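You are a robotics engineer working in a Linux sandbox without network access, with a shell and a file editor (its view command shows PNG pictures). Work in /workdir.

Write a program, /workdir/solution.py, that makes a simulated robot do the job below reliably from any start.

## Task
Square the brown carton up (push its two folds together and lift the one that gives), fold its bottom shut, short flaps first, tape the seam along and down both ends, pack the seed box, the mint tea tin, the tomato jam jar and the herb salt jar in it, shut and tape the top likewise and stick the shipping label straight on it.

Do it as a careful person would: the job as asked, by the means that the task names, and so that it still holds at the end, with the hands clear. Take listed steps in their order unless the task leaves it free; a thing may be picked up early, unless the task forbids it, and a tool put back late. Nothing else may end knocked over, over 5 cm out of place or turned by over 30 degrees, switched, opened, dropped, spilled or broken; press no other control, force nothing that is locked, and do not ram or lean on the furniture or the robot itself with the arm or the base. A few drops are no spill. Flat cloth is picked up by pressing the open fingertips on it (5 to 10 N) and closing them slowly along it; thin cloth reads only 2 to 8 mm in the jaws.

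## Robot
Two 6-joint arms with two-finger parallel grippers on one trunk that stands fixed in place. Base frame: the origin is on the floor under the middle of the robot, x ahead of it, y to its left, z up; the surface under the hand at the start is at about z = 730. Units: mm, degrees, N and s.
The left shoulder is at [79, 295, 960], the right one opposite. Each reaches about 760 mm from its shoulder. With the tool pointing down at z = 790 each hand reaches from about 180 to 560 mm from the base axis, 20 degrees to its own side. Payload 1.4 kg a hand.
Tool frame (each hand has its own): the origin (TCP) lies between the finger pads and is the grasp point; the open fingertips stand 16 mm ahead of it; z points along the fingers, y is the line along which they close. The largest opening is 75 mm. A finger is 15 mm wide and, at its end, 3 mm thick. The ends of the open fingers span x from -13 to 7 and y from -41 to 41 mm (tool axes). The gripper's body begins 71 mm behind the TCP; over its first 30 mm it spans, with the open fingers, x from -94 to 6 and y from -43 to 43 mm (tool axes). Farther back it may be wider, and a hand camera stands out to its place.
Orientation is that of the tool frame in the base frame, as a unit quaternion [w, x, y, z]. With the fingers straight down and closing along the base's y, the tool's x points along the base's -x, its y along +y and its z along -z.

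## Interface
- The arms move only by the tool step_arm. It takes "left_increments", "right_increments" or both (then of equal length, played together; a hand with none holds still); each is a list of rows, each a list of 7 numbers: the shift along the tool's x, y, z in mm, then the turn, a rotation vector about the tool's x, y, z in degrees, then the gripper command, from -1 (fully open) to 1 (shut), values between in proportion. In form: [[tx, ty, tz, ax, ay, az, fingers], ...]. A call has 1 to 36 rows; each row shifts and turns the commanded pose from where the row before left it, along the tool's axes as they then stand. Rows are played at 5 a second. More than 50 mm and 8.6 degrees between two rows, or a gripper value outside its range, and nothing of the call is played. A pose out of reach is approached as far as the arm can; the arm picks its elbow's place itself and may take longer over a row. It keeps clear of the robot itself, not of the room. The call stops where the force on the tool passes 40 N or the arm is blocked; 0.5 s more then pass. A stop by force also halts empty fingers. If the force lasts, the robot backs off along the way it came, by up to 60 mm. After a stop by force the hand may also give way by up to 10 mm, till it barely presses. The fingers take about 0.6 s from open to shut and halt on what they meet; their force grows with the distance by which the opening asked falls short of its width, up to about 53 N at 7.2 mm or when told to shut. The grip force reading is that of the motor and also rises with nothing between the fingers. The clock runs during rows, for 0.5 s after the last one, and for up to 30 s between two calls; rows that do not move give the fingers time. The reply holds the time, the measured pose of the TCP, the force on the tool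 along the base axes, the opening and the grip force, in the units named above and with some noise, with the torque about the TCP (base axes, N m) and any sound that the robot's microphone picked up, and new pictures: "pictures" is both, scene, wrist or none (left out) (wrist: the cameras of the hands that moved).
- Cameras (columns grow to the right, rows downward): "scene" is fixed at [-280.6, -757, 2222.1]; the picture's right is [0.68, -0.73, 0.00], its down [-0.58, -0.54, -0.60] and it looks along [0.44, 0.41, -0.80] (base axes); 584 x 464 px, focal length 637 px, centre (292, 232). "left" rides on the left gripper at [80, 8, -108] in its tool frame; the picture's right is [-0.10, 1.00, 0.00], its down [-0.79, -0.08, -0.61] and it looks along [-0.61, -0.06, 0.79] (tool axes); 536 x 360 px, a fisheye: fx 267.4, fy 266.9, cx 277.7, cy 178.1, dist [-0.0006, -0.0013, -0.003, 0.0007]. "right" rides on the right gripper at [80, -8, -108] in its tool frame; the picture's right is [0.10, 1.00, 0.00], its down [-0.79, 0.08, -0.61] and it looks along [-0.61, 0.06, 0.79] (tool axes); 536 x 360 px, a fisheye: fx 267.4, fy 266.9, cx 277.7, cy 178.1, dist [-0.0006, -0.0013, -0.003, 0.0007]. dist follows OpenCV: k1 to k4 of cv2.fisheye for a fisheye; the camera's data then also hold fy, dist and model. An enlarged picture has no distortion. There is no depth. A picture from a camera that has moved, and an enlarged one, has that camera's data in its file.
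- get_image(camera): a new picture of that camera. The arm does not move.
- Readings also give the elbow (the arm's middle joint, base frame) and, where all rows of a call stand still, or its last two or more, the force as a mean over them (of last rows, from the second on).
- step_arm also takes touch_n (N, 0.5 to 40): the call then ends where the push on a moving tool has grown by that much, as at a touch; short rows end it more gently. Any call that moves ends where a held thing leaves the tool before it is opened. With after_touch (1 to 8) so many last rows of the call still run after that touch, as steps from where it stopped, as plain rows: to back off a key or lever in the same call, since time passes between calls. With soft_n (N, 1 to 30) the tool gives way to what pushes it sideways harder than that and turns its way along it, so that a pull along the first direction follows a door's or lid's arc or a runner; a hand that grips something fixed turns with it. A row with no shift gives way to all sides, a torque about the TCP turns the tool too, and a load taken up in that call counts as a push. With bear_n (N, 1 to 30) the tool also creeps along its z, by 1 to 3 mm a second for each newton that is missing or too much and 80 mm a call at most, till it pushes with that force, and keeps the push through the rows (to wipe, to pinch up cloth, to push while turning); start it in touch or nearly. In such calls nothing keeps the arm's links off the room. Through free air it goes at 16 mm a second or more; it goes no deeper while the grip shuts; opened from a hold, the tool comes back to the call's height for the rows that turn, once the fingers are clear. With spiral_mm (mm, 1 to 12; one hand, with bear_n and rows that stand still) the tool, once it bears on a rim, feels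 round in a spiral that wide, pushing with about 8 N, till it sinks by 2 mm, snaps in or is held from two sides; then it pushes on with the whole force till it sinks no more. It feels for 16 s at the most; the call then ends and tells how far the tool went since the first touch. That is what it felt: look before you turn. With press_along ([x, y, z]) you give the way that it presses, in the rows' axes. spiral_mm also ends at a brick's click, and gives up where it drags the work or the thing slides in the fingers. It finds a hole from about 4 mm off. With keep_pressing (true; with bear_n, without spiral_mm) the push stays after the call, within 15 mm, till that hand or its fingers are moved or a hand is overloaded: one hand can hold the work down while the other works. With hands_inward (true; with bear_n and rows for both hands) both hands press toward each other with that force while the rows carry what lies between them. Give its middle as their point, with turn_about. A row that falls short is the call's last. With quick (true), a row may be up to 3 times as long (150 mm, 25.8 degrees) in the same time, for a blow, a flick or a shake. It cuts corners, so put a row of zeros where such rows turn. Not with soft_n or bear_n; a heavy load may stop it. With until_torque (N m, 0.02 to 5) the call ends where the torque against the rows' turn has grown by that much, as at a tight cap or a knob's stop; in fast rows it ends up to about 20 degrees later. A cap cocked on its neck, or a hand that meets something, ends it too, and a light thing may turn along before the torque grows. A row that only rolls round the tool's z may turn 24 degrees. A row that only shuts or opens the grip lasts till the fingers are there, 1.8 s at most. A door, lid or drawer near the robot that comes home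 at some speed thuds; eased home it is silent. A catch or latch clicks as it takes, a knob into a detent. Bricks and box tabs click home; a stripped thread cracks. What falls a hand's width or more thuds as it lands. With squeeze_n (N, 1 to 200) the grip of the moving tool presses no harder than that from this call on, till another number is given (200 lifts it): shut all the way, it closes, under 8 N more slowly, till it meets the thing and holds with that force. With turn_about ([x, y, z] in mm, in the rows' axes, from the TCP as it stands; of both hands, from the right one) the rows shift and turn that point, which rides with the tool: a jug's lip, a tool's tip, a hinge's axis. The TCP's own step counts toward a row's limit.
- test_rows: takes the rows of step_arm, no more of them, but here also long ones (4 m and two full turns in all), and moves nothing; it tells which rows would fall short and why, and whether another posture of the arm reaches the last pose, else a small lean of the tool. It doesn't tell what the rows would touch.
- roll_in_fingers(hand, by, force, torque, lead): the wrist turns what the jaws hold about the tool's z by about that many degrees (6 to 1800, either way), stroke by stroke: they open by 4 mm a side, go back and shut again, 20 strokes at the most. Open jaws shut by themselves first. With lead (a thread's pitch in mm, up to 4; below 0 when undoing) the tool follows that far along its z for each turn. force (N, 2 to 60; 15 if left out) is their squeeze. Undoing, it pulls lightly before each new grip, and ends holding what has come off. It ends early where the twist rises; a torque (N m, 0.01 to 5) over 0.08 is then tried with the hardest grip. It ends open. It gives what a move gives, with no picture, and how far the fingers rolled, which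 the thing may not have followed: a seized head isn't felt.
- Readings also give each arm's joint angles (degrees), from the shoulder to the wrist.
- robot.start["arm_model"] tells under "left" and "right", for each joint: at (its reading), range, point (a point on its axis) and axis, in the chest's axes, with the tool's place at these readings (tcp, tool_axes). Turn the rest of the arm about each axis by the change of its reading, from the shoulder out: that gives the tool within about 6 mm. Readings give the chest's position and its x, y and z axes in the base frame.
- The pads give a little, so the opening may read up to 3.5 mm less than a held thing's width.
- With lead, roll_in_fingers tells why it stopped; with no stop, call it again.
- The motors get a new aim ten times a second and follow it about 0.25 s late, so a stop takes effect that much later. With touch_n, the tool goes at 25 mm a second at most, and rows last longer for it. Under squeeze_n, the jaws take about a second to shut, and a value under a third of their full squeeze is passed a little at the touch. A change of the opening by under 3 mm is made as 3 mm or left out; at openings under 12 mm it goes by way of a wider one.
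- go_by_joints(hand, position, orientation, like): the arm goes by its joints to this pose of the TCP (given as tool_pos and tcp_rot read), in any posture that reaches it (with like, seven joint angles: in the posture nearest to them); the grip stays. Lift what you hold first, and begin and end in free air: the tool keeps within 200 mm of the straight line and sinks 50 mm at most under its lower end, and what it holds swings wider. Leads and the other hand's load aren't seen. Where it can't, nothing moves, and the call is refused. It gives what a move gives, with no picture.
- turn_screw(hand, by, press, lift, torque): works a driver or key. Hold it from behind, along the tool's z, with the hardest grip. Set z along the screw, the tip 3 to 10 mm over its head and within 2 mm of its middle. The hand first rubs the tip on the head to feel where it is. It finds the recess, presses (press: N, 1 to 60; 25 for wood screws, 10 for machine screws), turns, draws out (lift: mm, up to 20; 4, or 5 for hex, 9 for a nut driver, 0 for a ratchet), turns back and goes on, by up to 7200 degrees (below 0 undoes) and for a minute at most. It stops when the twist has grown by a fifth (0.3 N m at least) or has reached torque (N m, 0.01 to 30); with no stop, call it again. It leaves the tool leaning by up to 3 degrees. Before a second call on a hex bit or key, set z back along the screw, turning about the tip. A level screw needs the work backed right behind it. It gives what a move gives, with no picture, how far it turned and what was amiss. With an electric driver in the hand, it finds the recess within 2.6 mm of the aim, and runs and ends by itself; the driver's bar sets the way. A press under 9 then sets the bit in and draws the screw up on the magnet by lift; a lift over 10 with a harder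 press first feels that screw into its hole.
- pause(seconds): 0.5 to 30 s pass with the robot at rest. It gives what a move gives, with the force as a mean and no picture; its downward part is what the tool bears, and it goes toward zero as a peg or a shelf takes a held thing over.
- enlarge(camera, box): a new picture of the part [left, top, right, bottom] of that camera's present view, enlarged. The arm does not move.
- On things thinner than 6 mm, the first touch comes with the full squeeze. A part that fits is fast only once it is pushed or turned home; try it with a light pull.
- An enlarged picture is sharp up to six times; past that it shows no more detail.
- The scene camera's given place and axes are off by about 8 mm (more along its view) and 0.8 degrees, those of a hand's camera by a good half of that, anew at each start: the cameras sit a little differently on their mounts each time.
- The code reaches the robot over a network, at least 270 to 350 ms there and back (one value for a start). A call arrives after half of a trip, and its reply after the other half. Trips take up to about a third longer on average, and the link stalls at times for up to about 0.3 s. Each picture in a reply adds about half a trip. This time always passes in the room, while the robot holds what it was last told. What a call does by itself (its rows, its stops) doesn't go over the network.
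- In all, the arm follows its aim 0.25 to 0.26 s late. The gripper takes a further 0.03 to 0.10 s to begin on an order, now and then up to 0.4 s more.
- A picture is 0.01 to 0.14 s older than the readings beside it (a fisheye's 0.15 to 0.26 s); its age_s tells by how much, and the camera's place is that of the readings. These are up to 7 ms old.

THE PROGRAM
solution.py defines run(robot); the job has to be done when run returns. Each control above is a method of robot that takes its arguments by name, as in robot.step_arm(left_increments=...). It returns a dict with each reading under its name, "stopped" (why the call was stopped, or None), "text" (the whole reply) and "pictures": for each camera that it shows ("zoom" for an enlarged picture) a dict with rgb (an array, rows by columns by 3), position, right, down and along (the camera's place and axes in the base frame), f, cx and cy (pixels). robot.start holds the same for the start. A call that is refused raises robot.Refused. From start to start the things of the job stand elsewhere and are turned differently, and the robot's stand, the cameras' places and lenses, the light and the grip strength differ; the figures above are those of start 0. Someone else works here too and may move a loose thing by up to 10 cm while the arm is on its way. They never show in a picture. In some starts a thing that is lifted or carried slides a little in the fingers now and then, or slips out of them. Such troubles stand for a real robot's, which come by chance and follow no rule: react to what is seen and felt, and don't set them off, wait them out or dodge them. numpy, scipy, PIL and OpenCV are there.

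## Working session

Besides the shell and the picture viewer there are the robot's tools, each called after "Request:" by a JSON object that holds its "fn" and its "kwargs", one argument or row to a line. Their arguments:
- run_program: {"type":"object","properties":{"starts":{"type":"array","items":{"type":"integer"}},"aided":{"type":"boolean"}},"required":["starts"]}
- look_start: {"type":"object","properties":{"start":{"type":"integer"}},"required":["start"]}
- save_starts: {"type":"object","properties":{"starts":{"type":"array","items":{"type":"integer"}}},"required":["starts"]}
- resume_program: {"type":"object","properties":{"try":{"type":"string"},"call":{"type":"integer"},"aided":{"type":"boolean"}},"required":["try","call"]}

Start 0 reads:
clock: 0.0
left_tool_pos: [327.3, 223.2, 962.6]
left_tcp_rot: [0.004, 0.005, 1.0, -0.001]
left_force: [-0.8, 0.2, 0.7]
left_ft_torque: [0.0, -0.03, 0.01]
left_width: 74.9
left_grasp_force: 0.1
left_joint angles: [14.0, 10.3, 0.0, 97.2, 72.0, 90.0, 13.4]
left_elbow: [125.1, 284.1, 1219.9]
right_tool_pos: [270.5, -35.7, 963.3]
right_tcp_rot: [0.0, -0.006, 1.0, 0.004]
right_force: [-0.8, 0.7, 0.7]
right_ft_torque: [0.02, -0.01, 0.0]
right_width: 74.9
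right_grasp_force: 0.1
right_joint angles: [46.0, 20.8, 0.0, 83.8, 75.1, 89.7, 45.3]
right_elbow: [139.1, -218.1, 1207.0]
chest position: [0.0, -0.1, 959.9]
chest axes: [[1.0, 0.0004, 0.0], [-0.0004, 1.0, 0.0], [0.0, 0.0, 1.0]]
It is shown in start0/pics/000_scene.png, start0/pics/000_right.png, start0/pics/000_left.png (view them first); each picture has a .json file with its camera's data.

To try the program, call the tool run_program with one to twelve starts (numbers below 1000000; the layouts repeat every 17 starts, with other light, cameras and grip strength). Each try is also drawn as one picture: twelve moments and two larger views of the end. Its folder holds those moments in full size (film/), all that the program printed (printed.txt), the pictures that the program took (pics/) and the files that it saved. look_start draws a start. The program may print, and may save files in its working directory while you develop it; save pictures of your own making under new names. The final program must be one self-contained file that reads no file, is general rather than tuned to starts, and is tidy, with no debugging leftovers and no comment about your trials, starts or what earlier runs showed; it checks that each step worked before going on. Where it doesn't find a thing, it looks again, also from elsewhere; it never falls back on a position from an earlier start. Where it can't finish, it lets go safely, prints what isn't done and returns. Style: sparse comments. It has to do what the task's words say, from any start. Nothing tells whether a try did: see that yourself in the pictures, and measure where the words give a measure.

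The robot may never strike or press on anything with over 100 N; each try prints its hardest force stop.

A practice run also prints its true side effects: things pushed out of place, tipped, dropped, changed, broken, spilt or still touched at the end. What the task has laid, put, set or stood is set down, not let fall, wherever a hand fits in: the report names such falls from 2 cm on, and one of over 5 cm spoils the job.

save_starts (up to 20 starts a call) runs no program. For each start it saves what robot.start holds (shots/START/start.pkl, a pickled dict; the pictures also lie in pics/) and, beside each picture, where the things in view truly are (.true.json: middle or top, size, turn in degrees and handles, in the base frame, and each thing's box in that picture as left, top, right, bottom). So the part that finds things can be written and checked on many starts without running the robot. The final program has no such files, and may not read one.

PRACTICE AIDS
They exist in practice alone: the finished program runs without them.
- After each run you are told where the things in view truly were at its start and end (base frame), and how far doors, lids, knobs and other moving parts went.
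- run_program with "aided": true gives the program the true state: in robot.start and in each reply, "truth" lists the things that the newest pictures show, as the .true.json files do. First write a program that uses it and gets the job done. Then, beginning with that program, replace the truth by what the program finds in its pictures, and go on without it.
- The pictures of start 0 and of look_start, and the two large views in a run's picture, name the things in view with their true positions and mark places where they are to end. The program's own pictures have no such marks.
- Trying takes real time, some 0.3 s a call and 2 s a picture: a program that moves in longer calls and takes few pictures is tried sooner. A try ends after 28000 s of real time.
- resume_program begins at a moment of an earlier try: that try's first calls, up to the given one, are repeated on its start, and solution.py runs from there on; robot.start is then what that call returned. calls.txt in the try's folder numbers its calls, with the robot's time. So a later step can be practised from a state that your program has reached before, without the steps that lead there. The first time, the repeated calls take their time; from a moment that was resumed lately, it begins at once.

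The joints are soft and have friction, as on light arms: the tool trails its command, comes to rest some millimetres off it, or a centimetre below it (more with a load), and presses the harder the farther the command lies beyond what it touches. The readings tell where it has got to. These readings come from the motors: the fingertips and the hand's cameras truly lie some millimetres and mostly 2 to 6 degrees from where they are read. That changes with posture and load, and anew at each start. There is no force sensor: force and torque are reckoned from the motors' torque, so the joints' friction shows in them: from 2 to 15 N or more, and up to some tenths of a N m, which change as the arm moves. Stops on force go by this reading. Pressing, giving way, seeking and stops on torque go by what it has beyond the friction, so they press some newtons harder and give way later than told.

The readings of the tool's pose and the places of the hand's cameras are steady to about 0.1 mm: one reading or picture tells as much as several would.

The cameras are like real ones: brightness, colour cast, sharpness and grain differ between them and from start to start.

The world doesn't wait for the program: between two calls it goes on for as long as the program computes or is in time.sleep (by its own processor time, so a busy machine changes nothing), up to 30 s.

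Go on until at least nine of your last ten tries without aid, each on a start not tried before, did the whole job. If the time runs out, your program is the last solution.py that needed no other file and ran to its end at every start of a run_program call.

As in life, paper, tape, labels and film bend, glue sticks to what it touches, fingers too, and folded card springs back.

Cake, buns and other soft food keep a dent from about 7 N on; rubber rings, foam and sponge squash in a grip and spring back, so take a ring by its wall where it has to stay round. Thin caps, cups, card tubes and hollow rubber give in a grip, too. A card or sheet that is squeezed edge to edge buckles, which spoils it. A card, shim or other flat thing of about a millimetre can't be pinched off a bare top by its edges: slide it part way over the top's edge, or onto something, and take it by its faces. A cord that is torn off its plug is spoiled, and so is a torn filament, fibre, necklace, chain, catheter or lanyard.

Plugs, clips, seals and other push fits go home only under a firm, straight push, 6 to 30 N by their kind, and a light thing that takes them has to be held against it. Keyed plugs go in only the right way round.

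```bash
cd /workdir; ls -laR . | head -50; cat start0/pics/*.json; nproc; free -g; python3 -V; pip list 2>/dev/null
```

```text
.:
total 16
drwxr-xr-x  4 agent agent 4096 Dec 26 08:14 .
drwxr-xr-x 22 root  root  4096 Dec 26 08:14 ..
drwxr-xr-x  2 agent agent 4096 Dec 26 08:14 pics
drwxr-xr-x  3 agent agent 4096 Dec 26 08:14 start0

./pics:
total 8
drwxr-xr-x 2 agent agent 4096 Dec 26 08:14 .
drwxr-xr-x 4 agent agent 4096 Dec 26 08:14 ..

./start0:
total 12
drwxr-xr-x 3 agent agent 4096 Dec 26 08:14 .
drwxr-xr-x 4 agent agent 4096 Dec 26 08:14 ..
drwxr-xr-x 2 agent agent 4096 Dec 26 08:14 pics

./start0/pics:
total 936
drwxr-xr-x 2 agent agent   4096 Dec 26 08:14 .
drwxr-xr-x 3 agent agent   4096 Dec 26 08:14 ..
-rw-r--r-- 1 agent agent    273 Jan  1  1970 000_left.json
-rw-r--r-- 1 agent agent 287241 Jan  1  1970 000_left.png
-rw-r--r-- 1 agent agent    273 Jan  1  1970 000_right.json
-rw-r--r-- 1 agent agent 268466 Jan  1  1970 000_right.png
-rw-r--r-- 1 agent agent    194 Jan  1  1970 000_scene.json
-rw-r--r-- 1 agent agent 373932 Jan  1  1970 000_scene.png
{"position": [246.3, 231.2, 1070.0], "right": [0.1062, 0.9943, -0.0007], "down": [0.7814, -0.083, 0.6185], "along": [0.615, -0.0661, -0.7858], "f": 267.4, "cx": 277.7, "cy": 178.1, "fy": 266.9, "dist": [-0.0006, -0.0013, -0.003, 0.0007], "model": "fisheye", "age_s": 0.205}{"position": [191.1, -44.8, 1071.1], "right": [-0.1107, 0.9938, 0.0092], "down": [0.7853, 0.0819, 0.6136], "along": [0.6091, 0.0751, -0.7895], "f": 267.4, "cx": 277.7, "cy": 178.1, "fy": 266.9, "dist": [-0.0006, -0.0013, -0.003, 0.0007], "model": "fisheye", "age_s": 0.182}{"position": [-280.6, -757.0, 2222.1], "right": [0.6796, -0.7336, 0.0], "down": [-0.5847, -0.5416, -0.604], "along": [0.4431, 0.4104, -0.797], "f": 637.4, "cx": 292.0, "cy": 232.0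, "age_s": 0.1}2
               total        used        free      shared  buff/cache   available
Mem:               3           0           3           0           0           3
Swap:              0           0           0
Python 3.13.15
```

View /workdir/start0/pics/000_scene.png

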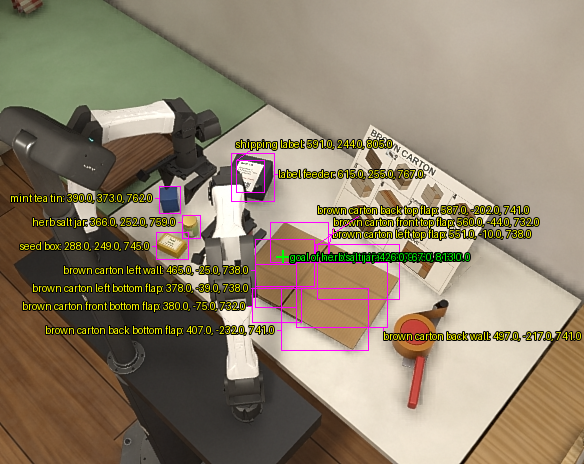

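View /workdir/start0/pics/000_right.png

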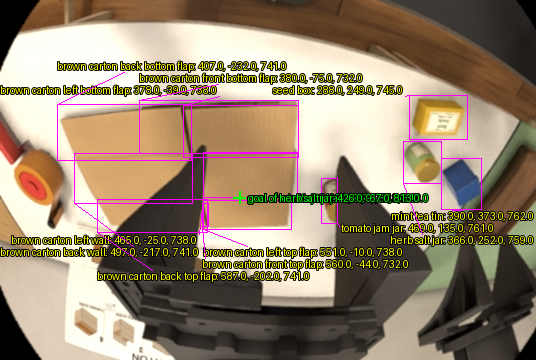

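View /workdir/start0/pics/000_left.png

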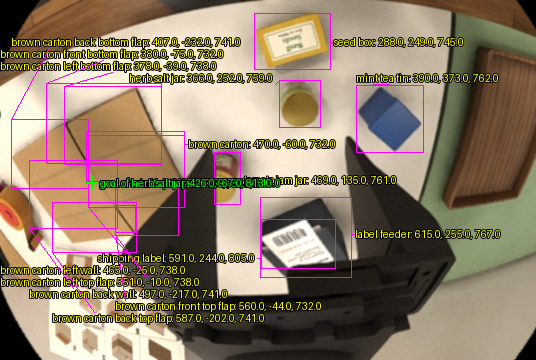

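Request:
{"fn": "save_starts", "kwargs": {
  "starts": [0,1,2,3,4,5,6,7,8,9,10,11,12,13,14,15,16]
}}

```text
shots/0: start.pkl, pics/000_scene.true.json, pics/000_right.true.json, pics/000_left.true.json
shots/1: start.pkl, pics/000_scene.true.json, pics/000_right.true.json, pics/000_left.true.json
shots/2: start.pkl, pics/000_scene.true.json, pics/000_right.true.json, pics/000_left.true.json
shots/3: start.pkl, pics/000_scene.true.json, pics/000_right.true.json, pics/000_left.true.json
shots/4: start.pkl, pics/000_scene.true.json, pics/000_right.true.json, pics/000_left.true.json
shots/5: start.pkl, pics/000_scene.true.json, pics/000_right.true.json, pics/000_left.true.json
shots/6: start.pkl, pics/000_scene.true.json, pics/000_right.true.json, pics/000_left.true.json
shots/7: start.pkl, pics/000_scene.true.json, pics/000_right.true.json, pics/000_left.true.json
shots/8: start.pkl, pics/000_scene.true.json, pics/000_right.true.json, pics/000_left.true.json
shots/9: start.pkl, pics/000_scene.true.json, pics/000_right.true.json, pics/000_left.true.json
shots/10: start.pkl, pics/000_scene.true.json, pics/000_right.true.json, pics/000_left.true.json
shots/11: start.pkl, pics/000_scene.true.json, pics/000_right.true.json, pics/000_left.true.json
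shots/12: start.pkl, pics/000_scene.true.json, pics/000_right.true.json, pics/000_left.true.json
shots/13: start.pkl, pics/000_scene.true.json, pics/000_right.true.json, pics/000_left.true.json
shots/14: start.pkl, pics/000_scene.true.json, pics/000_right.true.json, pics/000_left.true.json
shots/15: start.pkl, pics/000_scene.true.json, pics/000_right.true.json, pics/000_left.true.json
shots/16: start.pkl, pics/000_scene.true.json, pics/000_right.true.json, pics/000_left.true.json
```

```bash
cd /workdir; ls -R shots/0; cat shots/0/pics/000_scene.true.json; echo; python3 -c "
import pickle
s=pickle.load(open('shots/0/start.pkl','rb'))
for k,v in s.items():
    if k=='pictures':
        for c,p in v.items(): print(c,{a:(b if a!='rgb' else b.shape) for a,b in p.items()})
    else: print(k,v)
"; python3 -c "
import numpy, scipy, PIL, cv2; print(numpy.__version__, scipy.__version__, PIL.__version__, cv2.__version__)
try:
    import matplotlib; print('mpl')
except Exception as e: print(e)
try:
    import mujoco; print('mj')
except Exception as e: print(e)
"; which gcc g++ cc
```

```text
shots/0:
pics
start.pkl

shots/0/pics:
000_left.json
000_left.png
000_left.true.json
000_right.json
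000_right.png
000_right.true.json
000_scene.json
000_scene.png
000_scene.true.json
{"time_s": 0.0, "things": [{"name": "brown carton", "centre": [470.0, -60.0, 732.0], "size": [230.0, 101.0, 4.0], "yaw": -80.0, "tilt": 0, "foot_top_z": [730.0, 733.0]}, {"name": "seed box", "centre": [288.0, 249.0, 745.0], "size": [75.0, 48.0, 30.0], "yaw": -76.0, "tilt": 0, "foot_top_z": [730.0, 760.0], "box": [156, 232, 188, 259]}, {"name": "brown carton inside", "top": [426.0, -67.0, 813.0], "size": [218.0, 148.0], "yaw": -80.0}, {"name": "mint tea tin", "centre": [390.0, 373.0, 762.0], "size": [54.0, 54.0, 64.0], "yaw": -130.0, "tilt": 0, "foot_top_z": [730.0, 794.0], "box": [159, 186, 180, 213]}, {"name": "tomato jam jar", "centre": [469.0, 135.0, 761.0], "size": [52.0, 52.0, 62.0], "yaw": -78.0, "tilt": 0, "foot_top_z": [730.0, 792.0]}, {"name": "herb salt jar", "centre": [366.0, 252.0, 759.0], "size": [46.0, 46.0, 58.0], "yaw": -85.0, "tilt": 0, "foot_top_z": [730.0, 788.0], "box": [182, 215, 200, 238]}, {"name": "shipping label", "centre": [591.0, 244.0, 805.0], "size": [76.0, 114.0, 0.0], "yaw": -64.0, "tilt": 0, "foot_top_z": [804.0, 806.0], "box": [236, 160, 264, 192]}, {"name": "brown carton left bottom flap", "centre": [378.0, -39.0, 738.0], "handles": [[351.0, -70.0, 739.0]], "moves": "turns", "axis": [0.17, -0.99, 0.03], "pivot": [418.0, -33.0, 738.0], "now": 0.0, "shut_open": [90.0, 0.0], "box": [255, 264, 296, 307]}, {"name": "brown carton front bottom flap", "centre": [380.0, -75.0, 732.0], "handles": [[342.0, -43.0, 732.0]], "moves": "turns", "axis": [-0.17, 0.99, 0.0], "pivot": [420.0, -68.0, 732.0], "now": 0.0, "shut_open": [90.0, 0.0], "box": [252, 288, 301, 322]}, {"name": "brown carton left wall", "centre": [465.0, -25.0, 738.0], "moves": "turns", "axis": [-0.99, -0.17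, 0.0], "pivot": [478.0, -104.0, 739.0], "now": 2.0, "shut_open": [90.0, 0.0], "box": [255, 239, 314, 286]}, {"name": "brown carton back bottom flap", "centre": [407.0, -232.0, 741.0], "handles": [[381.0, -275.0, 741.0]], "moves": "turns", "axis": [0.17, -0.99, 0.0], "pivot": [447.0, -226.0, 741.0], "now": 0.0, "shut_open": [90.0, 0.0], "box": [281, 288, 368, 350]}, {"name": "label feeder", "centre": [615.0, 255.0, 767.0], "size": [120.0, 118.0, 75.0], "yaw": -64.0, "tilt": 0, "foot_top_z": [730.0, 805.0], "box": [231, 153, 274, 201]}, {"name": "brown carton left top flap", "centre": [551.0, -10.0, 738.0], "handles": [[583.0, -5.0, 738.0]], "moves": "turns", "axis": [-0.17, 0.99, -0.03], "pivot": [511.0, -17.0, 738.0], "now": 0.0, "shut_open": [90.0, 0.0], "box": [270, 222, 328, 262]}, {"name": "brown carton back wall", "centre": [497.0, -217.0, 741.0], "moves": "turns", "axis": [-0.99, -0.17, 0.0], "pivot": [516.0, -331.0, 739.0], "now": 178.0, "shut_open": [90.0, 0.0], "box": [296, 262, 387, 327]}, {"name": "brown carton front top flap", "centre": [560.0, -44.0, 732.0], "handles": [[592.0, -39.0, 732.0]], "moves": "turns", "axis": [0.17, -0.99, 0.0], "pivot": [520.0, -51.0, 732.0], "now": 0.0, "shut_open": [90.0, 0.0], "box": [315, 244, 329, 262]}, {"name": "brown carton back top flap", "centre": [587.0, -202.0, 741.0], "handles": [[619.0, -197.0, 741.0]], "moves": "turns", "axis": [-0.17, 0.99, 0.0], "pivot": [547.0, -209.0, 741.0], "now": 0.0, "shut_open": [90.0, 0.0], "box": [317, 244, 399, 299]}]}
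stopped None
text clock: 0.0
left_tool_pos: [327.3, 223.2, 962.6]
left_tcp_rot: [0.004, 0.005, 1.0, -0.001]
left_force: [-0.8, 0.2, 0.7]
left_ft_torque: [0.0, -0.03, 0.01]
left_width: 74.9
left_grasp_force: 0.1
left_joint angles: [14.0, 10.3, 0.0, 97.2, 72.0, 90.0, 13.4]
left_elbow: [125.1, 284.1, 1219.9]
right_tool_pos: [270.5, -35.7, 963.3]
right_tcp_rot: [0.0, -0.006, 1.0, 0.004]
right_force: [-0.8, 0.7, 0.7]
right_ft_torque: [0.02, -0.01, 0.0]
right_width: 74.9
right_grasp_force: 0.1
right_joint angles: [46.0, 20.8, 0.0, 83.8, 75.1, 89.7, 45.3]
right_elbow: [139.1, -218.1, 1207.0]
chest position: [0.0, -0.1, 959.9]
chest axes: [[1.0, 0.0004, 0.0], [-0.0004, 1.0, 0.0], [0.0, 0.0, 1.0]]
clock 0.0
left_tool_pos [327.3, 223.2, 962.6]
left_tcp_rot [0.004, 0.005, 1.0, -0.001]
left_force [-0.8, 0.2, 0.7]
left_ft_torque [0.0, -0.03, 0.01]
left_width 74.9
left_grasp_force 0.1
left_joint angles [14.0, 10.3, 0.0, 97.2, 72.0, 90.0, 13.4]
left_elbow [125.1, 284.1, 1219.9]
right_tool_pos [270.5, -35.7, 963.3]
right_tcp_rot [0.0, -0.006, 1.0, 0.004]
right_force [-0.8, 0.7, 0.7]
right_ft_torque [0.02, -0.01, 0.0]
right_width 74.9
right_grasp_force 0.1
right_joint angles [46.0, 20.8, 0.0, 83.8, 75.1, 89.7, 45.3]
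right_elbow [139.1, -218.1, 1207.0]
chest position [0.0, -0.1, 959.9]
chest axes [[1.0, 0.0004, 0.0], [-0.0004, 1.0, 0.0], [0.0, 0.0, 1.0]]
scene {'position': array([-280.6, -757. , 2222.1]), 'right': array([ 0.6796, -0.7336,  0.    ]), 'down': array([-0.5847, -0.5416, -0.604 ]), 'along': array([ 0.4431,  0.4104, -0.797 ]), 'f': 637.4, 'cx': 292.0, 'cy': 232.0, 'age_s': 0.1, 'rgb': (464, 584, 3)}
right {'position': array([ 191.1,  -44.8, 1071.1]), 'right': array([-0.1107,  0.9938,  0.0092]), 'down': array([0.7853, 0.0819, 0.6136]), 'along': array([ 0.6091,  0.0751, -0.7895]), 'f': 267.4, 'cx': 277.7, 'cy': 178.1, 'fy': 266.9, 'dist': array([-0.0006, -0.0013, -0.003 ,  0.0007]), 'model': 'fisheye', 'age_s': 0.182, 'rgb': (360, 536, 3)}
left {'position': array([ 246.3,  231.2, 1070. ]), 'right': array([ 1.062e-01,  9.943e-01, -7.000e-04]), 'down': array([ 0.7814, -0.083 ,  0.6185]), 'along': array([ 0.615 , -0.0661, -0.7858]), 'f': 267.4, 'cx': 277.7, 'cy': 178.1, 'fy': 266.9, 'dist': array([-0.0006, -0.0013, -0.003 ,  0.0007]), 'model': 'fisheye', 'age_s': 0.205, 'rgb': (360, 536, 3)}
arm_model {'left': {'at': [13.96, 10.32, 0.0, 97.2, 72.04, 90.0, 13.37], 'range': [[-148.0, 173.0], [-88.0, 118.0], [0.0, 0.0], [2.0, 175.0], [-88.0, 88.0], [2.0, 178.0], [-118.0, 118.0]], 'point': [[60.0, 300.0, -40.9], [79.4, 295.2, 0.0], [79.4, 295.2, 0.0], [125.3, 283.7, 259.7], [369.6, 223.0, 243.2], [408.5, 213.4, 169.5], [370.4, 222.8, 133.9]], 'axis': [[0.0, 0.0, -1.0], [0.2413, 0.9705, 0.0], [0.0, 0.0, 0.0], [0.2413, 0.9705, 0.0], [0.2413, 0.9705, 0.0], [0.9704, -0.2413, 0.0076], [-0.0073, 0.0019, 1.0]], 'slides': [False, False, False, False, False, False, False], 'tcp': [327.3, 223.0, 2.6], 'tool_axes': [[-0.9999, 0.0103, -0.0074], [0.0103, 0.9999, -0.0018], [0.0073, -0.0019, -1.0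]]}, 'right': {'at': [45.97, 20.76, 0.0, 83.75, 75.11, 89.66, 45.29], 'range': [[-148.0, 173.0], [-88.0, 118.0], [0.0, 0.0], [2.0, 175.0], [-88.0, 88.0], [2.0, 178.0], [-118.0, 118.0]], 'point': [[60.0, -300.0, -40.9], [73.9, -285.6, 0.0], [73.9, -285.6, 0.0], [138.9, -218.3, 246.9], [314.2, -37.0, 243.6], [342.0, -8.3, 169.8], [314.6, -36.3, 134.3]], 'axis': [[0.0, 0.0, 1.0], [-0.719, 0.695, 0.0], [0.0, 0.0, 0.0], [-0.719, 0.695, 0.0], [-0.719, 0.695, 0.0], [-0.695, -0.719, -0.0067], [0.0003, 0.0089, -1.0]], 'slides': [False, False, False, False, False, False, False], 'tcp': [270.6, -35.7, 3.3], 'tool_axes': [[-0.9999, -0.0119, -0.0004], [-0.0119, 0.9999, 0.0089], [0.0003, 0.0089, -1.0]]}}
2.3.5 1.16.1 12.3.0 4.12.0
No module named 'matplotlib'
mjwhich: no gcc in (/usr/local/sbin:/usr/local/bin:/usr/sbin:/usr/bin:/sbin:/bin)
which: no g++ in (/usr/local/sbin:/usr/local/bin:/usr/sbin:/usr/bin:/sbin:/bin)
which: no cc in (/usr/local/sbin:/usr/local/bin:/usr/sbin:/usr/bin:/sbin:/bin)
```

```bash
cd /workdir; mkdir -p dev/v; cat > dev/sheet.py <<'E'
import sys, cv2, numpy as np
def sheet(files, out, cols=3, scale=1.0, labels=None):
    ims=[cv2.imread(f) if isinstance(f,str) else f for f in files]
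    ims=[cv2.resize(i,None,fx=scale,fy=scale,interpolation=cv2.INTER_AREA if scale<1 else cv2.INTER_CUBIC) for i in ims]
    h=max(i.shape[0] for i in ims); w=max(i.shape[1] for i in ims)
    rows=(len(ims)+cols-1)//cols
    S=np.zeros((rows*h,cols*w,3),np.uint8)
    for k,i in enumerate(ims):
        r,c=divmod(k,cols); S[r*h:r*h+i.shape[0],c*w:c*w+i.shape[1]]=i
        t=labels[k] if labels else (files[k].split('/')[-1] if isinstance(files[k],str) else str(k))
        cv2.putText(S,str(t),(c*w+3,r*h+14),0,0.45,(0,0,0),3);cv2.putText(S,str(t),(c*w+3,r*h+14),0,0.45,(0,255,255),1)
    cv2.imwrite(out,S)
if __name__=='__main__':
    sheet(sys.argv[4:],sys.argv[1],int(sys.argv[2]),float(sys.argv[3]))
E
python3 -c "
import sys; sys.path.insert(0,'dev')
from sheet import sheet
sheet([f'shots/{i}/pics/000_scene.png' for i in range(9)],'dev/v/a.png',3,1.0,list(range(9)))
sheet([f'shots/{i}/pics/000_scene.png' for i in range(9,17)],'dev/v/b.png',3,1.0,list(range(9,17)))
"
python3 -c "
import json
for i in range(17):
    T={}
    for c in ('scene','left','right'):
        for t in json.load(open(f'shots/{i}/pics/000_{c}.true.json'))['things']: T[t['name']]=t
    print('==',i)
    for n,t in T.items():
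        if 'size' in t: print('  ',n,t.get('centre',t.get('top')),t['size'],t['yaw'])
" | head -150
```

```text
== 0
   brown carton [470.0, -60.0, 732.0] [230.0, 101.0, 4.0] -80.0
   seed box [288.0, 249.0, 745.0] [75.0, 48.0, 30.0] -76.0
   brown carton inside [426.0, -67.0, 813.0] [218.0, 148.0] -80.0
   mint tea tin [390.0, 373.0, 762.0] [54.0, 54.0, 64.0] -130.0
   tomato jam jar [469.0, 135.0, 761.0] [52.0, 52.0, 62.0] -78.0
   herb salt jar [366.0, 252.0, 759.0] [46.0, 46.0, 58.0] -85.0
   shipping label [591.0, 244.0, 805.0] [76.0, 114.0, 0.0] -64.0
   label feeder [615.0, 255.0, 767.0] [120.0, 118.0, 75.0] -64.0
== 1
   brown carton [439.0, -191.0, 732.0] [230.0, 101.0, 4.0] -70.0
   seed box [426.0, 6.0, 745.0] [75.0, 48.0, 30.0] 131.0
   brown carton inside [397.0, -206.0, 813.0] [218.0, 148.0] -70.0
   mint tea tin [296.0, 235.0, 762.0] [54.0, 54.0, 64.0] -89.0
   tomato jam jar [303.0, 24.0, 761.0] [52.0, 52.0, 62.0] -46.0
   herb salt jar [394.0, 164.0, 759.0] [46.0, 46.0, 58.0] -74.0
   shipping label [597.0, 36.0, 805.0] [76.0, 114.0, 0.0] -114.0
   wooden tray [430.0, 496.0, 747.0] [225.0, 305.0, 35.0] -90.0
== 2
   brown carton [514.0, -158.0, 732.0] [230.0, 101.0, 4.0] -96.0
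   seed box [716.0, -10.0, 745.0] [75.0, 48.0, 30.0] 98.0
   brown carton inside [470.0, -154.0, 813.0] [218.0, 148.0] -96.0
   mint tea tin [402.0, 155.0, 762.0] [54.0, 54.0, 64.0] 0.0
   tomato jam jar [510.0, 41.0, 761.0] [52.0, 52.0, 62.0] 177.0
   herb salt jar [521.0, 170.0, 759.0] [46.0, 46.0, 58.0] 111.0
   shipping label [698.0, 141.0, 805.0] [76.0, 114.0, 0.0] -116.0
   wooden tray [530.0, 546.0, 747.0] [225.0, 305.0, 35.0] -90.0
== 3
   brown carton [360.0, -37.0, 732.0] [230.0, 101.0, 4.0] -90.0
   seed box [362.0, 190.0, 745.0] [75.0, 48.0, 30.0] 49.0
   brown carton inside [315.0, -37.0, 813.0] [218.0, 148.0] -90.0
   mint tea tin [224.0, 257.0, 762.0] [54.0, 54.0, 64.0] -140.0
   tomato jam jar [217.0, 124.0, 761.0] [52.0, 52.0, 62.0] 69.0
   herb salt jar [380.0, 317.0, 759.0] [46.0, 46.0, 58.0] 9.0
   shipping label [495.0, 228.0, 805.0] [76.0, 114.0, 0.0] -90.0
   label feeder [521.0, 228.0, 767.0] [120.0, 118.0, 75.0] -90.0
== 4
   brown carton [410.0, -137.0, 732.0] [230.0, 101.0, 4.0] -90.0
   seed box [415.0, 60.0, 745.0] [75.0, 48.0, 30.0] -82.0
   brown carton inside [365.0, -137.0, 813.0] [218.0, 148.0] -90.0
   mint tea tin [280.0, 249.0, 762.0] [54.0, 54.0, 64.0] 134.0
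   tomato jam jar [281.0, 71.0, 761.0] [52.0, 52.0, 62.0] -89.0
   herb salt jar [371.0, 170.0, 759.0] [46.0, 46.0, 58.0] 123.0
   shipping label [545.0, 128.0, 805.0] [76.0, 114.0, 0.0] -90.0
== 5
   seed box [560.0, 273.0, 745.0] [75.0, 48.0, 30.0] 175.0
   brown carton inside [465.0, -87.0, 813.0] [218.0, 148.0] -90.0
   mint tea tin [405.0, 245.0, 762.0] [54.0, 54.0, 64.0] 32.0
   tomato jam jar [416.0, 142.0, 761.0] [52.0, 52.0, 62.0] -158.0
   herb salt jar [670.0, 65.0, 759.0] [46.0, 46.0, 58.0] -66.0
   shipping label [645.0, 178.0, 805.0] [76.0, 114.0, 0.0] -90.0
   label feeder [671.0, 178.0, 767.0] [120.0, 118.0, 75.0] -90.0
== 6
   brown carton [468.0, -92.0, 732.0] [230.0, 101.0, 4.0] -74.0
   seed box [647.0, 27.0, 745.0] [75.0, 48.0, 30.0] 126.0
   brown carton inside [425.0, -105.0, 813.0] [218.0, 148.0] -74.0
   mint tea tin [450.0, 219.0, 762.0] [54.0, 54.0, 64.0] -144.0
   tomato jam jar [411.0, 108.0, 761.0] [52.0, 52.0, 62.0] -159.0
   herb salt jar [570.0, 338.0, 759.0] [46.0, 46.0, 58.0] -17.0
   shipping label [651.0, 180.0, 805.0] [76.0, 114.0, 0.0] -92.0
== 7
   brown carton [407.0, -204.0, 732.0] [230.0, 101.0, 4.0] -77.0
   seed box [447.0, 42.0, 745.0] [75.0, 48.0, 30.0] 57.0
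   brown carton inside [364.0, -214.0, 813.0] [218.0, 148.0] -77.0
   mint tea tin [447.0, 166.0, 762.0] [54.0, 54.0, 64.0] -138.0
   tomato jam jar [321.0, 18.0, 761.0] [52.0, 52.0, 62.0] 130.0
   herb salt jar [357.0, 138.0, 759.0] [46.0, 46.0, 58.0] -34.0
   shipping label [596.0, 52.0, 805.0] [76.0, 114.0, 0.0] -82.0
   wooden tray [430.0, 496.0, 747.0] [225.0, 305.0, 35.0] -90.0
== 8
   seed box [498.0, 88.0, 745.0] [75.0, 48.0, 30.0] 154.0
   brown carton inside [415.0, -137.0, 813.0] [218.0, 148.0] -90.0
   mint tea tin [384.0, 212.0, 762.0] [54.0, 54.0, 64.0] -20.0
   tomato jam jar [361.0, 18.0, 761.0] [52.0, 52.0, 62.0] 155.0
   herb salt jar [469.0, 184.0, 759.0] [46.0, 46.0, 58.0] -72.0
   shipping label [595.0, 128.0, 805.0] [76.0, 114.0, 0.0] -90.0
   label feeder [621.0, 128.0, 767.0] [120.0, 118.0, 75.0] -90.0
== 9
   brown carton [453.0, -174.0, 732.0] [230.0, 101.0, 4.0] -88.0
   seed box [477.0, 38.0, 745.0] [75.0, 48.0, 30.0] 156.0
   brown carton inside [409.0, -175.0, 813.0] [218.0, 148.0] -88.0
   mint tea tin [445.0, 260.0, 762.0] [54.0, 54.0, 64.0] 140.0
   tomato jam jar [415.0, 132.0, 761.0] [52.0, 52.0, 62.0] 26.0
   herb salt jar [563.0, 115.0, 759.0] [46.0, 46.0, 58.0] 98.0
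   shipping label [659.0, 65.0, 805.0] [76.0, 114.0, 0.0] -98.0
== 10
   brown carton [360.0, -237.0, 732.0] [230.0, 101.0, 4.0] -90.0
   seed box [383.0, -24.0, 745.0] [75.0, 48.0, 30.0] -135.0
   brown carton inside [315.0, -237.0, 813.0] [218.0, 148.0] -90.0
   mint tea tin [226.0, 143.0, 762.0] [54.0, 54.0, 64.0] 56.0
   tomato jam jar [228.0, -81.0, 761.0] [52.0, 52.0, 62.0] 12.0
   herb salt jar [342.0, 90.0, 759.0] [46.0, 46.0, 58.0] 73.0
   shipping label [495.0, 28.0, 805.0] [76.0, 114.0, 0.0] -90.0
   wooden tray [380.0, 446.0, 747.0] [225.0, 305.0, 35.0] -90.0
== 11
   brown carton [510.0, -87.0, 732.0] [230.0, 101.0, 4.0] -90.0
   seed box [680.0, 35.0, 745.0] [75.0, 48.0, 30.0] 98.0
   brown carton inside [465.0, -87.0, 813.0] [218.0, 148.0] -90.0
   mint tea tin [482.0, 286.0, 762.0] [54.0, 54.0, 64.0] 114.0
   tomato jam jar [384.0, 95.0, 761.0] [52.0, 52.0, 62.0] -162.0
   herb salt jar [561.0, 230.0, 759.0] [46.0, 46.0, 58.0] 112.0
   shipping label [645.0, 178.0, 805.0] [76.0, 114.0, 0.0] -90.0
   wooden tray [530.0, 596.0, 747.0] [225.0, 305.0, 35.0] -90.0
== 12
   brown carton [460.0, -37.0, 732.0] [230.0, 101.0, 4.0] -90.0
   seed box [465.0, 325.0, 745.0] [75.0, 48.0, 30.0] -44.0
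   brown carton inside [415.0, -37.0, 813.0] [218.0, 148.0] -90.0
   mint tea tin [558.0, 115.0, 762.0] [54.0, 54.0, 64.0] -152.0
   tomato jam jar [316.0, 176.0, 761.0] [52.0, 52.0, 62.0] 70.0
   herb salt jar [370.0, 278.0, 759.0] [46.0, 46.0, 58.0] -84.0
   shipping label [595.0, 228.0, 805.0] [76.0, 114.0, 0.0] -90.0
   label feeder [621.0, 228.0, 767.0] [120.0, 118.0, 75.0] -90.0
== 13
   brown carton [255.0, -105.0, 732.0] [230.0, 101.0, 4.0] -61.0
   seed box [259.0, 257.0, 745.0] [75.0, 48.0, 30.0] -159.0
   brown carton inside [216.0, -127.0, 813.0] [218.0, 148.0] -61.0
   mint tea tin [321.0, 99.0, 762.0] [54.0, 54.0, 64.0] -31.0
   tomato jam jar [213.0, 96.0, 761.0] [52.0, 52.0, 62.0] -127.0
   herb salt jar [389.0, 279.0, 759.0] [46.0, 46.0, 58.0] 81.0
   shipping label [452.0, 114.0, 805.0] [76.0, 114.0, 0.0] -80.0
   label feeder [478.0, 118.0, 767.0] [120.0, 118.0, 75.0] -80.0
== 14
   brown carton [336.0, -209.0, 732.0] [230.0, 101.0, 4.0] -87.0
   seed box [361.0, -15.0, 745.0] [75.0, 48.0, 30.0] 95.0
   brown carton inside [291.0, -211.0, 813.0] [218.0, 148.0] -87.0
   mint tea tin [433.0, 245.0, 762.0] [54.0, 54.0, 64.0] 111.0
   tomato jam jar [306.0, 180.0, 761.0] [52.0, 52.0, 62.0] -75.0
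   herb salt jar [379.0, 111.0, 759.0] [46.0, 46.0, 58.0] -87.0
   shipping label [526.0, 102.0, 805.0] [76.0, 114.0, 0.0] -70.0
   label feeder [550.0, 111.0, 767.0] [120.0, 118.0, 75.0] -70.0
== 15
   brown carton [397.0, -143.0, 732.0] [230.0, 101.0, 4.0] -57.0
   seed box [391.0, 76.0, 745.0] [75.0, 48.0, 30.0] 82.0
   brown carton inside [360.0, -168.0, 813.0] [218.0, 148.0] -57.0
   mint tea tin [397.0, 258.0, 762.0] [54.0, 54.0, 64.0] 37.0
   tomato jam jar [311.0, 126.0, 761.0] [52.0, 52.0, 62.0] -21.0
   herb salt jar [379.0, 349.0, 759.0] [46.0, 46.0, 58.0] 39.0
   shipping label [582.0, 162.0, 805.0] [76.0, 114.0, 0.0] -95.0
== 16
   brown carton [335.0, -155.0, 732.0] [230.0, 101.0, 4.0] -100.0
   seed box [397.0, 40.0, 745.0] [75.0, 48.0, 30.0] -79.0
   brown carton inside [291.0, -147.0, 813.0] [218.0, 148.0] -100.0
   mint tea tin [289.0, 199.0, 762.0] [54.0, 54.0, 64.0] -176.0
   tomato jam jar [238.0, 22.0, 761.0] [52.0, 52.0, 62.0] -75.0
   herb salt jar [362.0, 141.0, 759.0] [46.0, 46.0, 58.0] 8.0
   shipping label [506.0, 190.0, 805.0] [76.0, 114.0, 0.0] -104.0
```

View /workdir/dev/v/a.png

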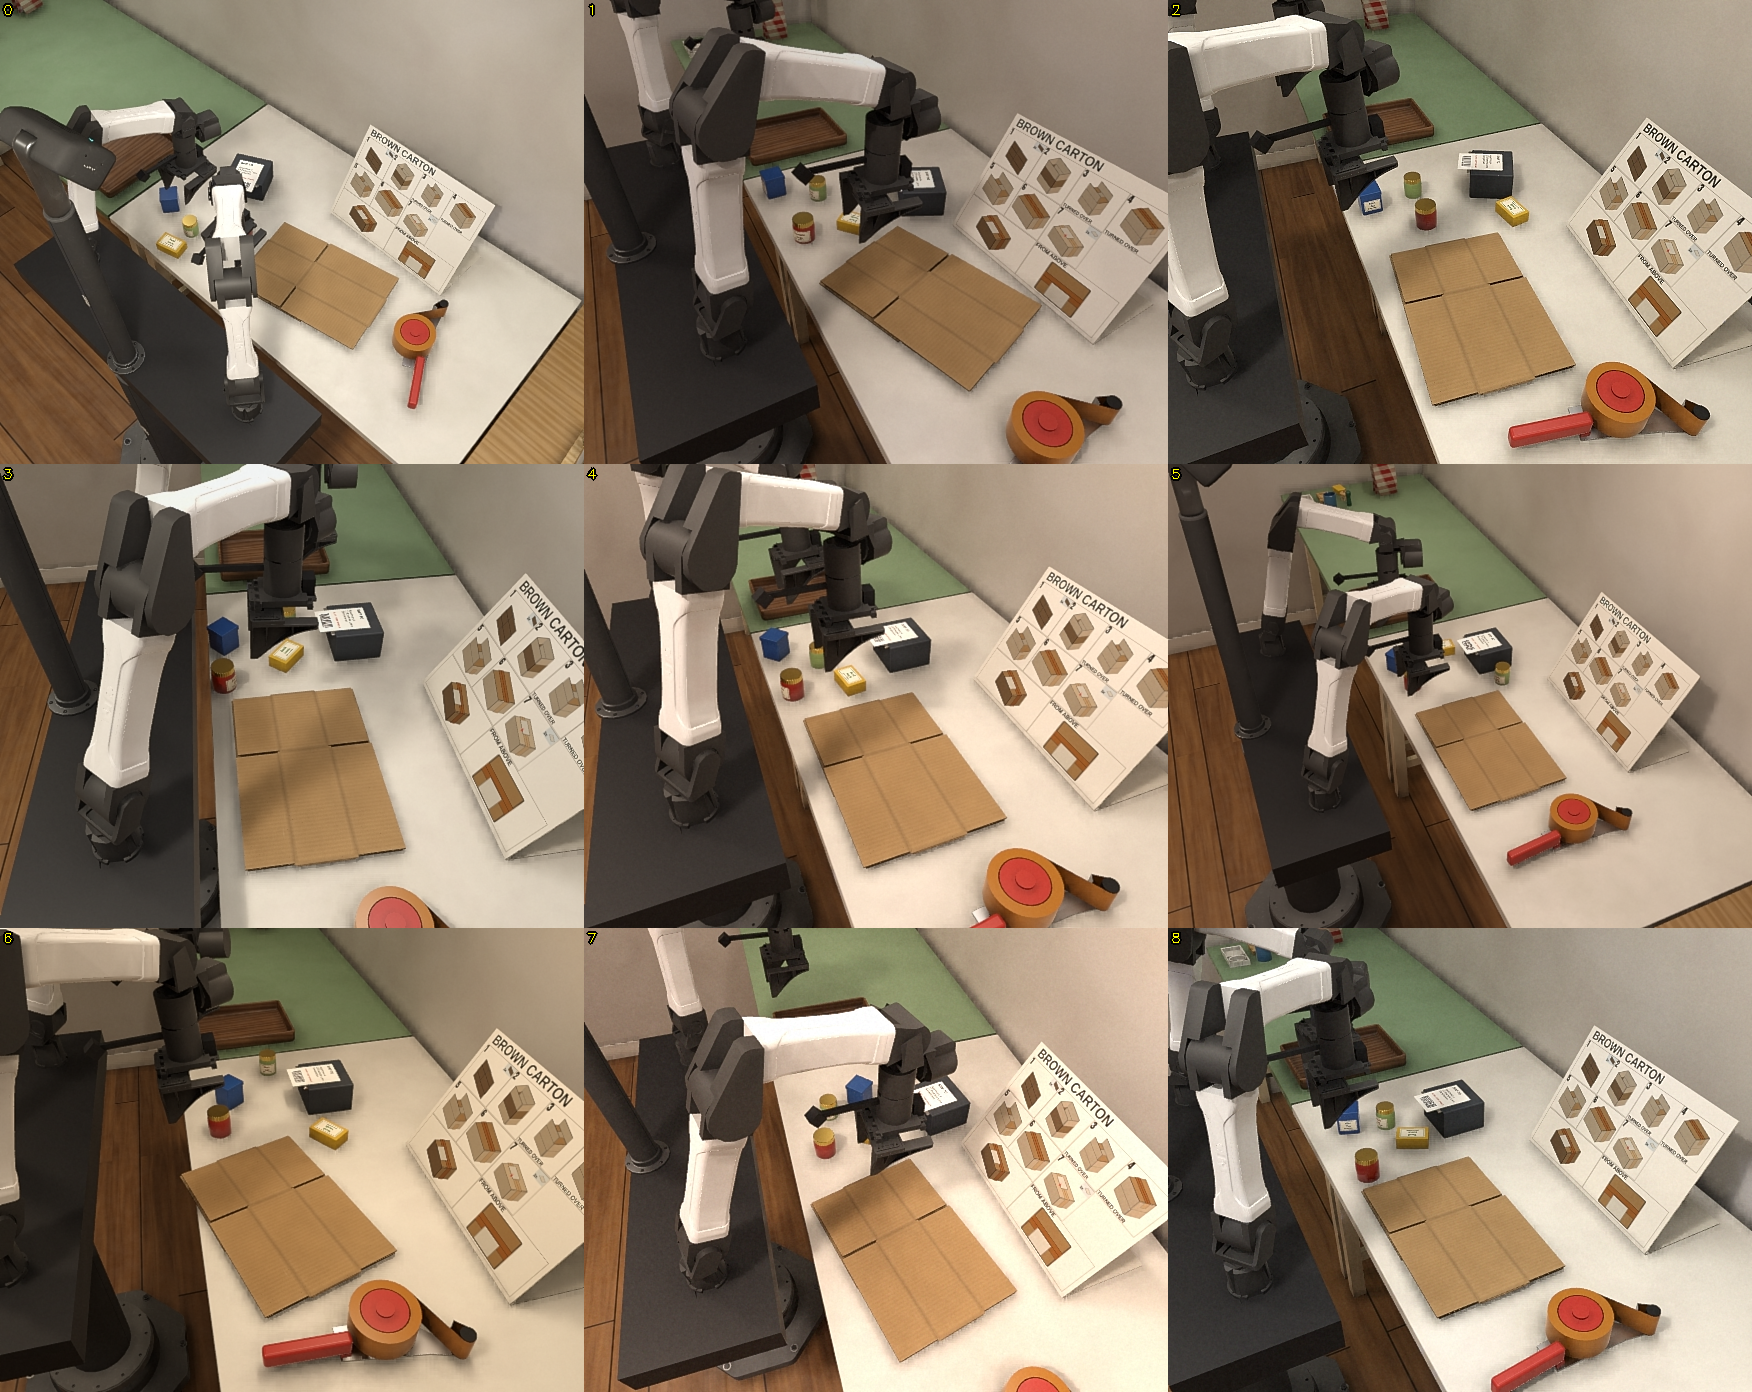

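View /workdir/dev/v/b.png

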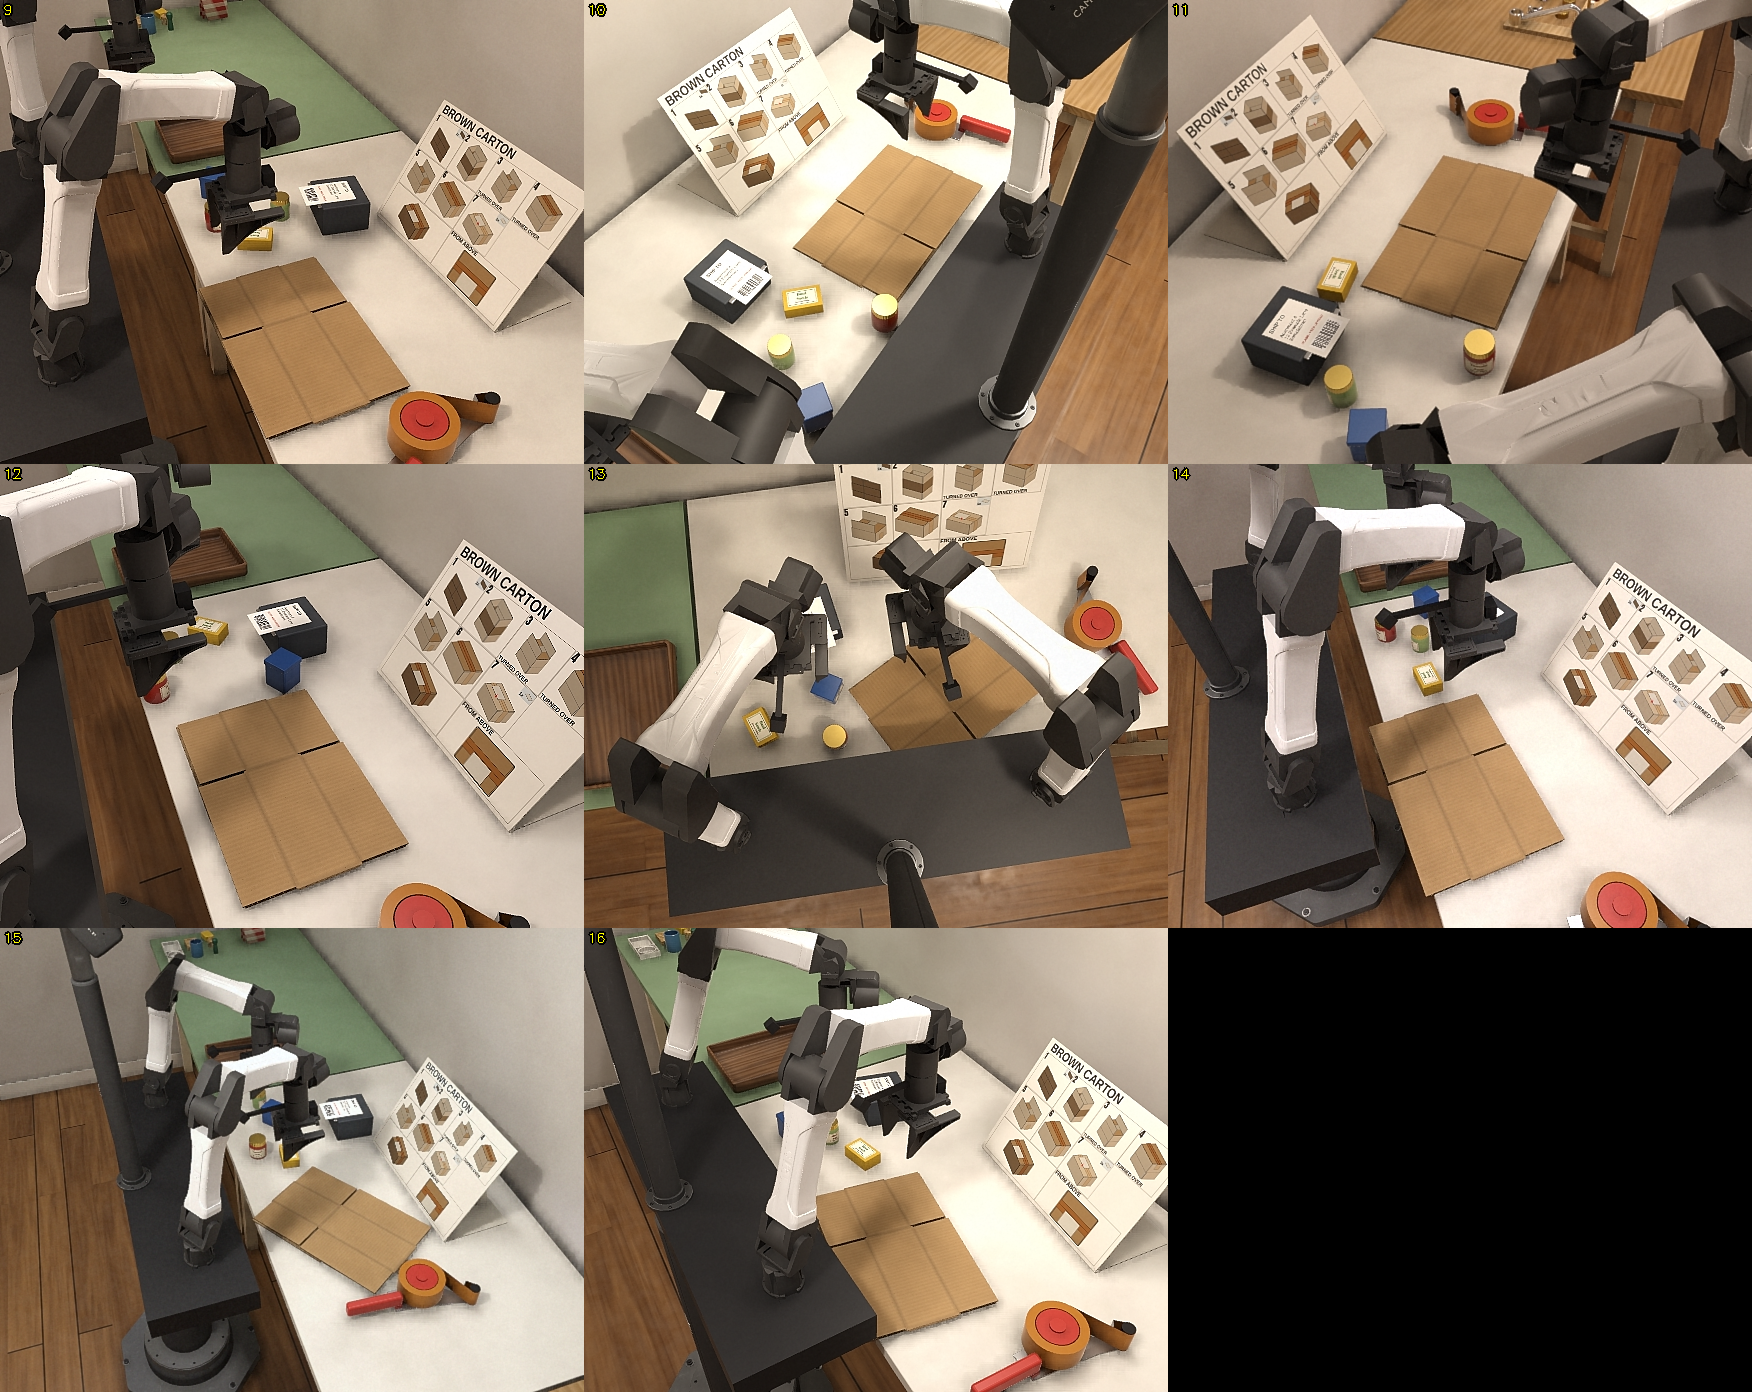

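```bash
cd /workdir; cat > solution.py <<'E'
import numpy as np, cv2, json
def run(robot):
    print(json.dumps(robot.start.get('truth')))
    print([m for m in dir(robot) if not m.startswith('_')])
    for n,b in dict(card=[370,90,584,345],c1=[400,110,500,200],c2=[470,160,584,270],c3=[380,170,490,270],c4=[440,230,540,330],gun=[330,360,560,464],feeder=[260,130,360,220]).items():
        r=robot.enlarge(camera='scene',box=b)
        cv2.imwrite(n+'.png',r['pictures']['zoom']['rgb'][:,:,::-1])
        print(r['text'], {k:v for k,v in r['pictures']['zoom'].items() if k!='rgb'}, r['pictures']['zoom']['rgb'].shape)
E
```

```text
(no output)
```

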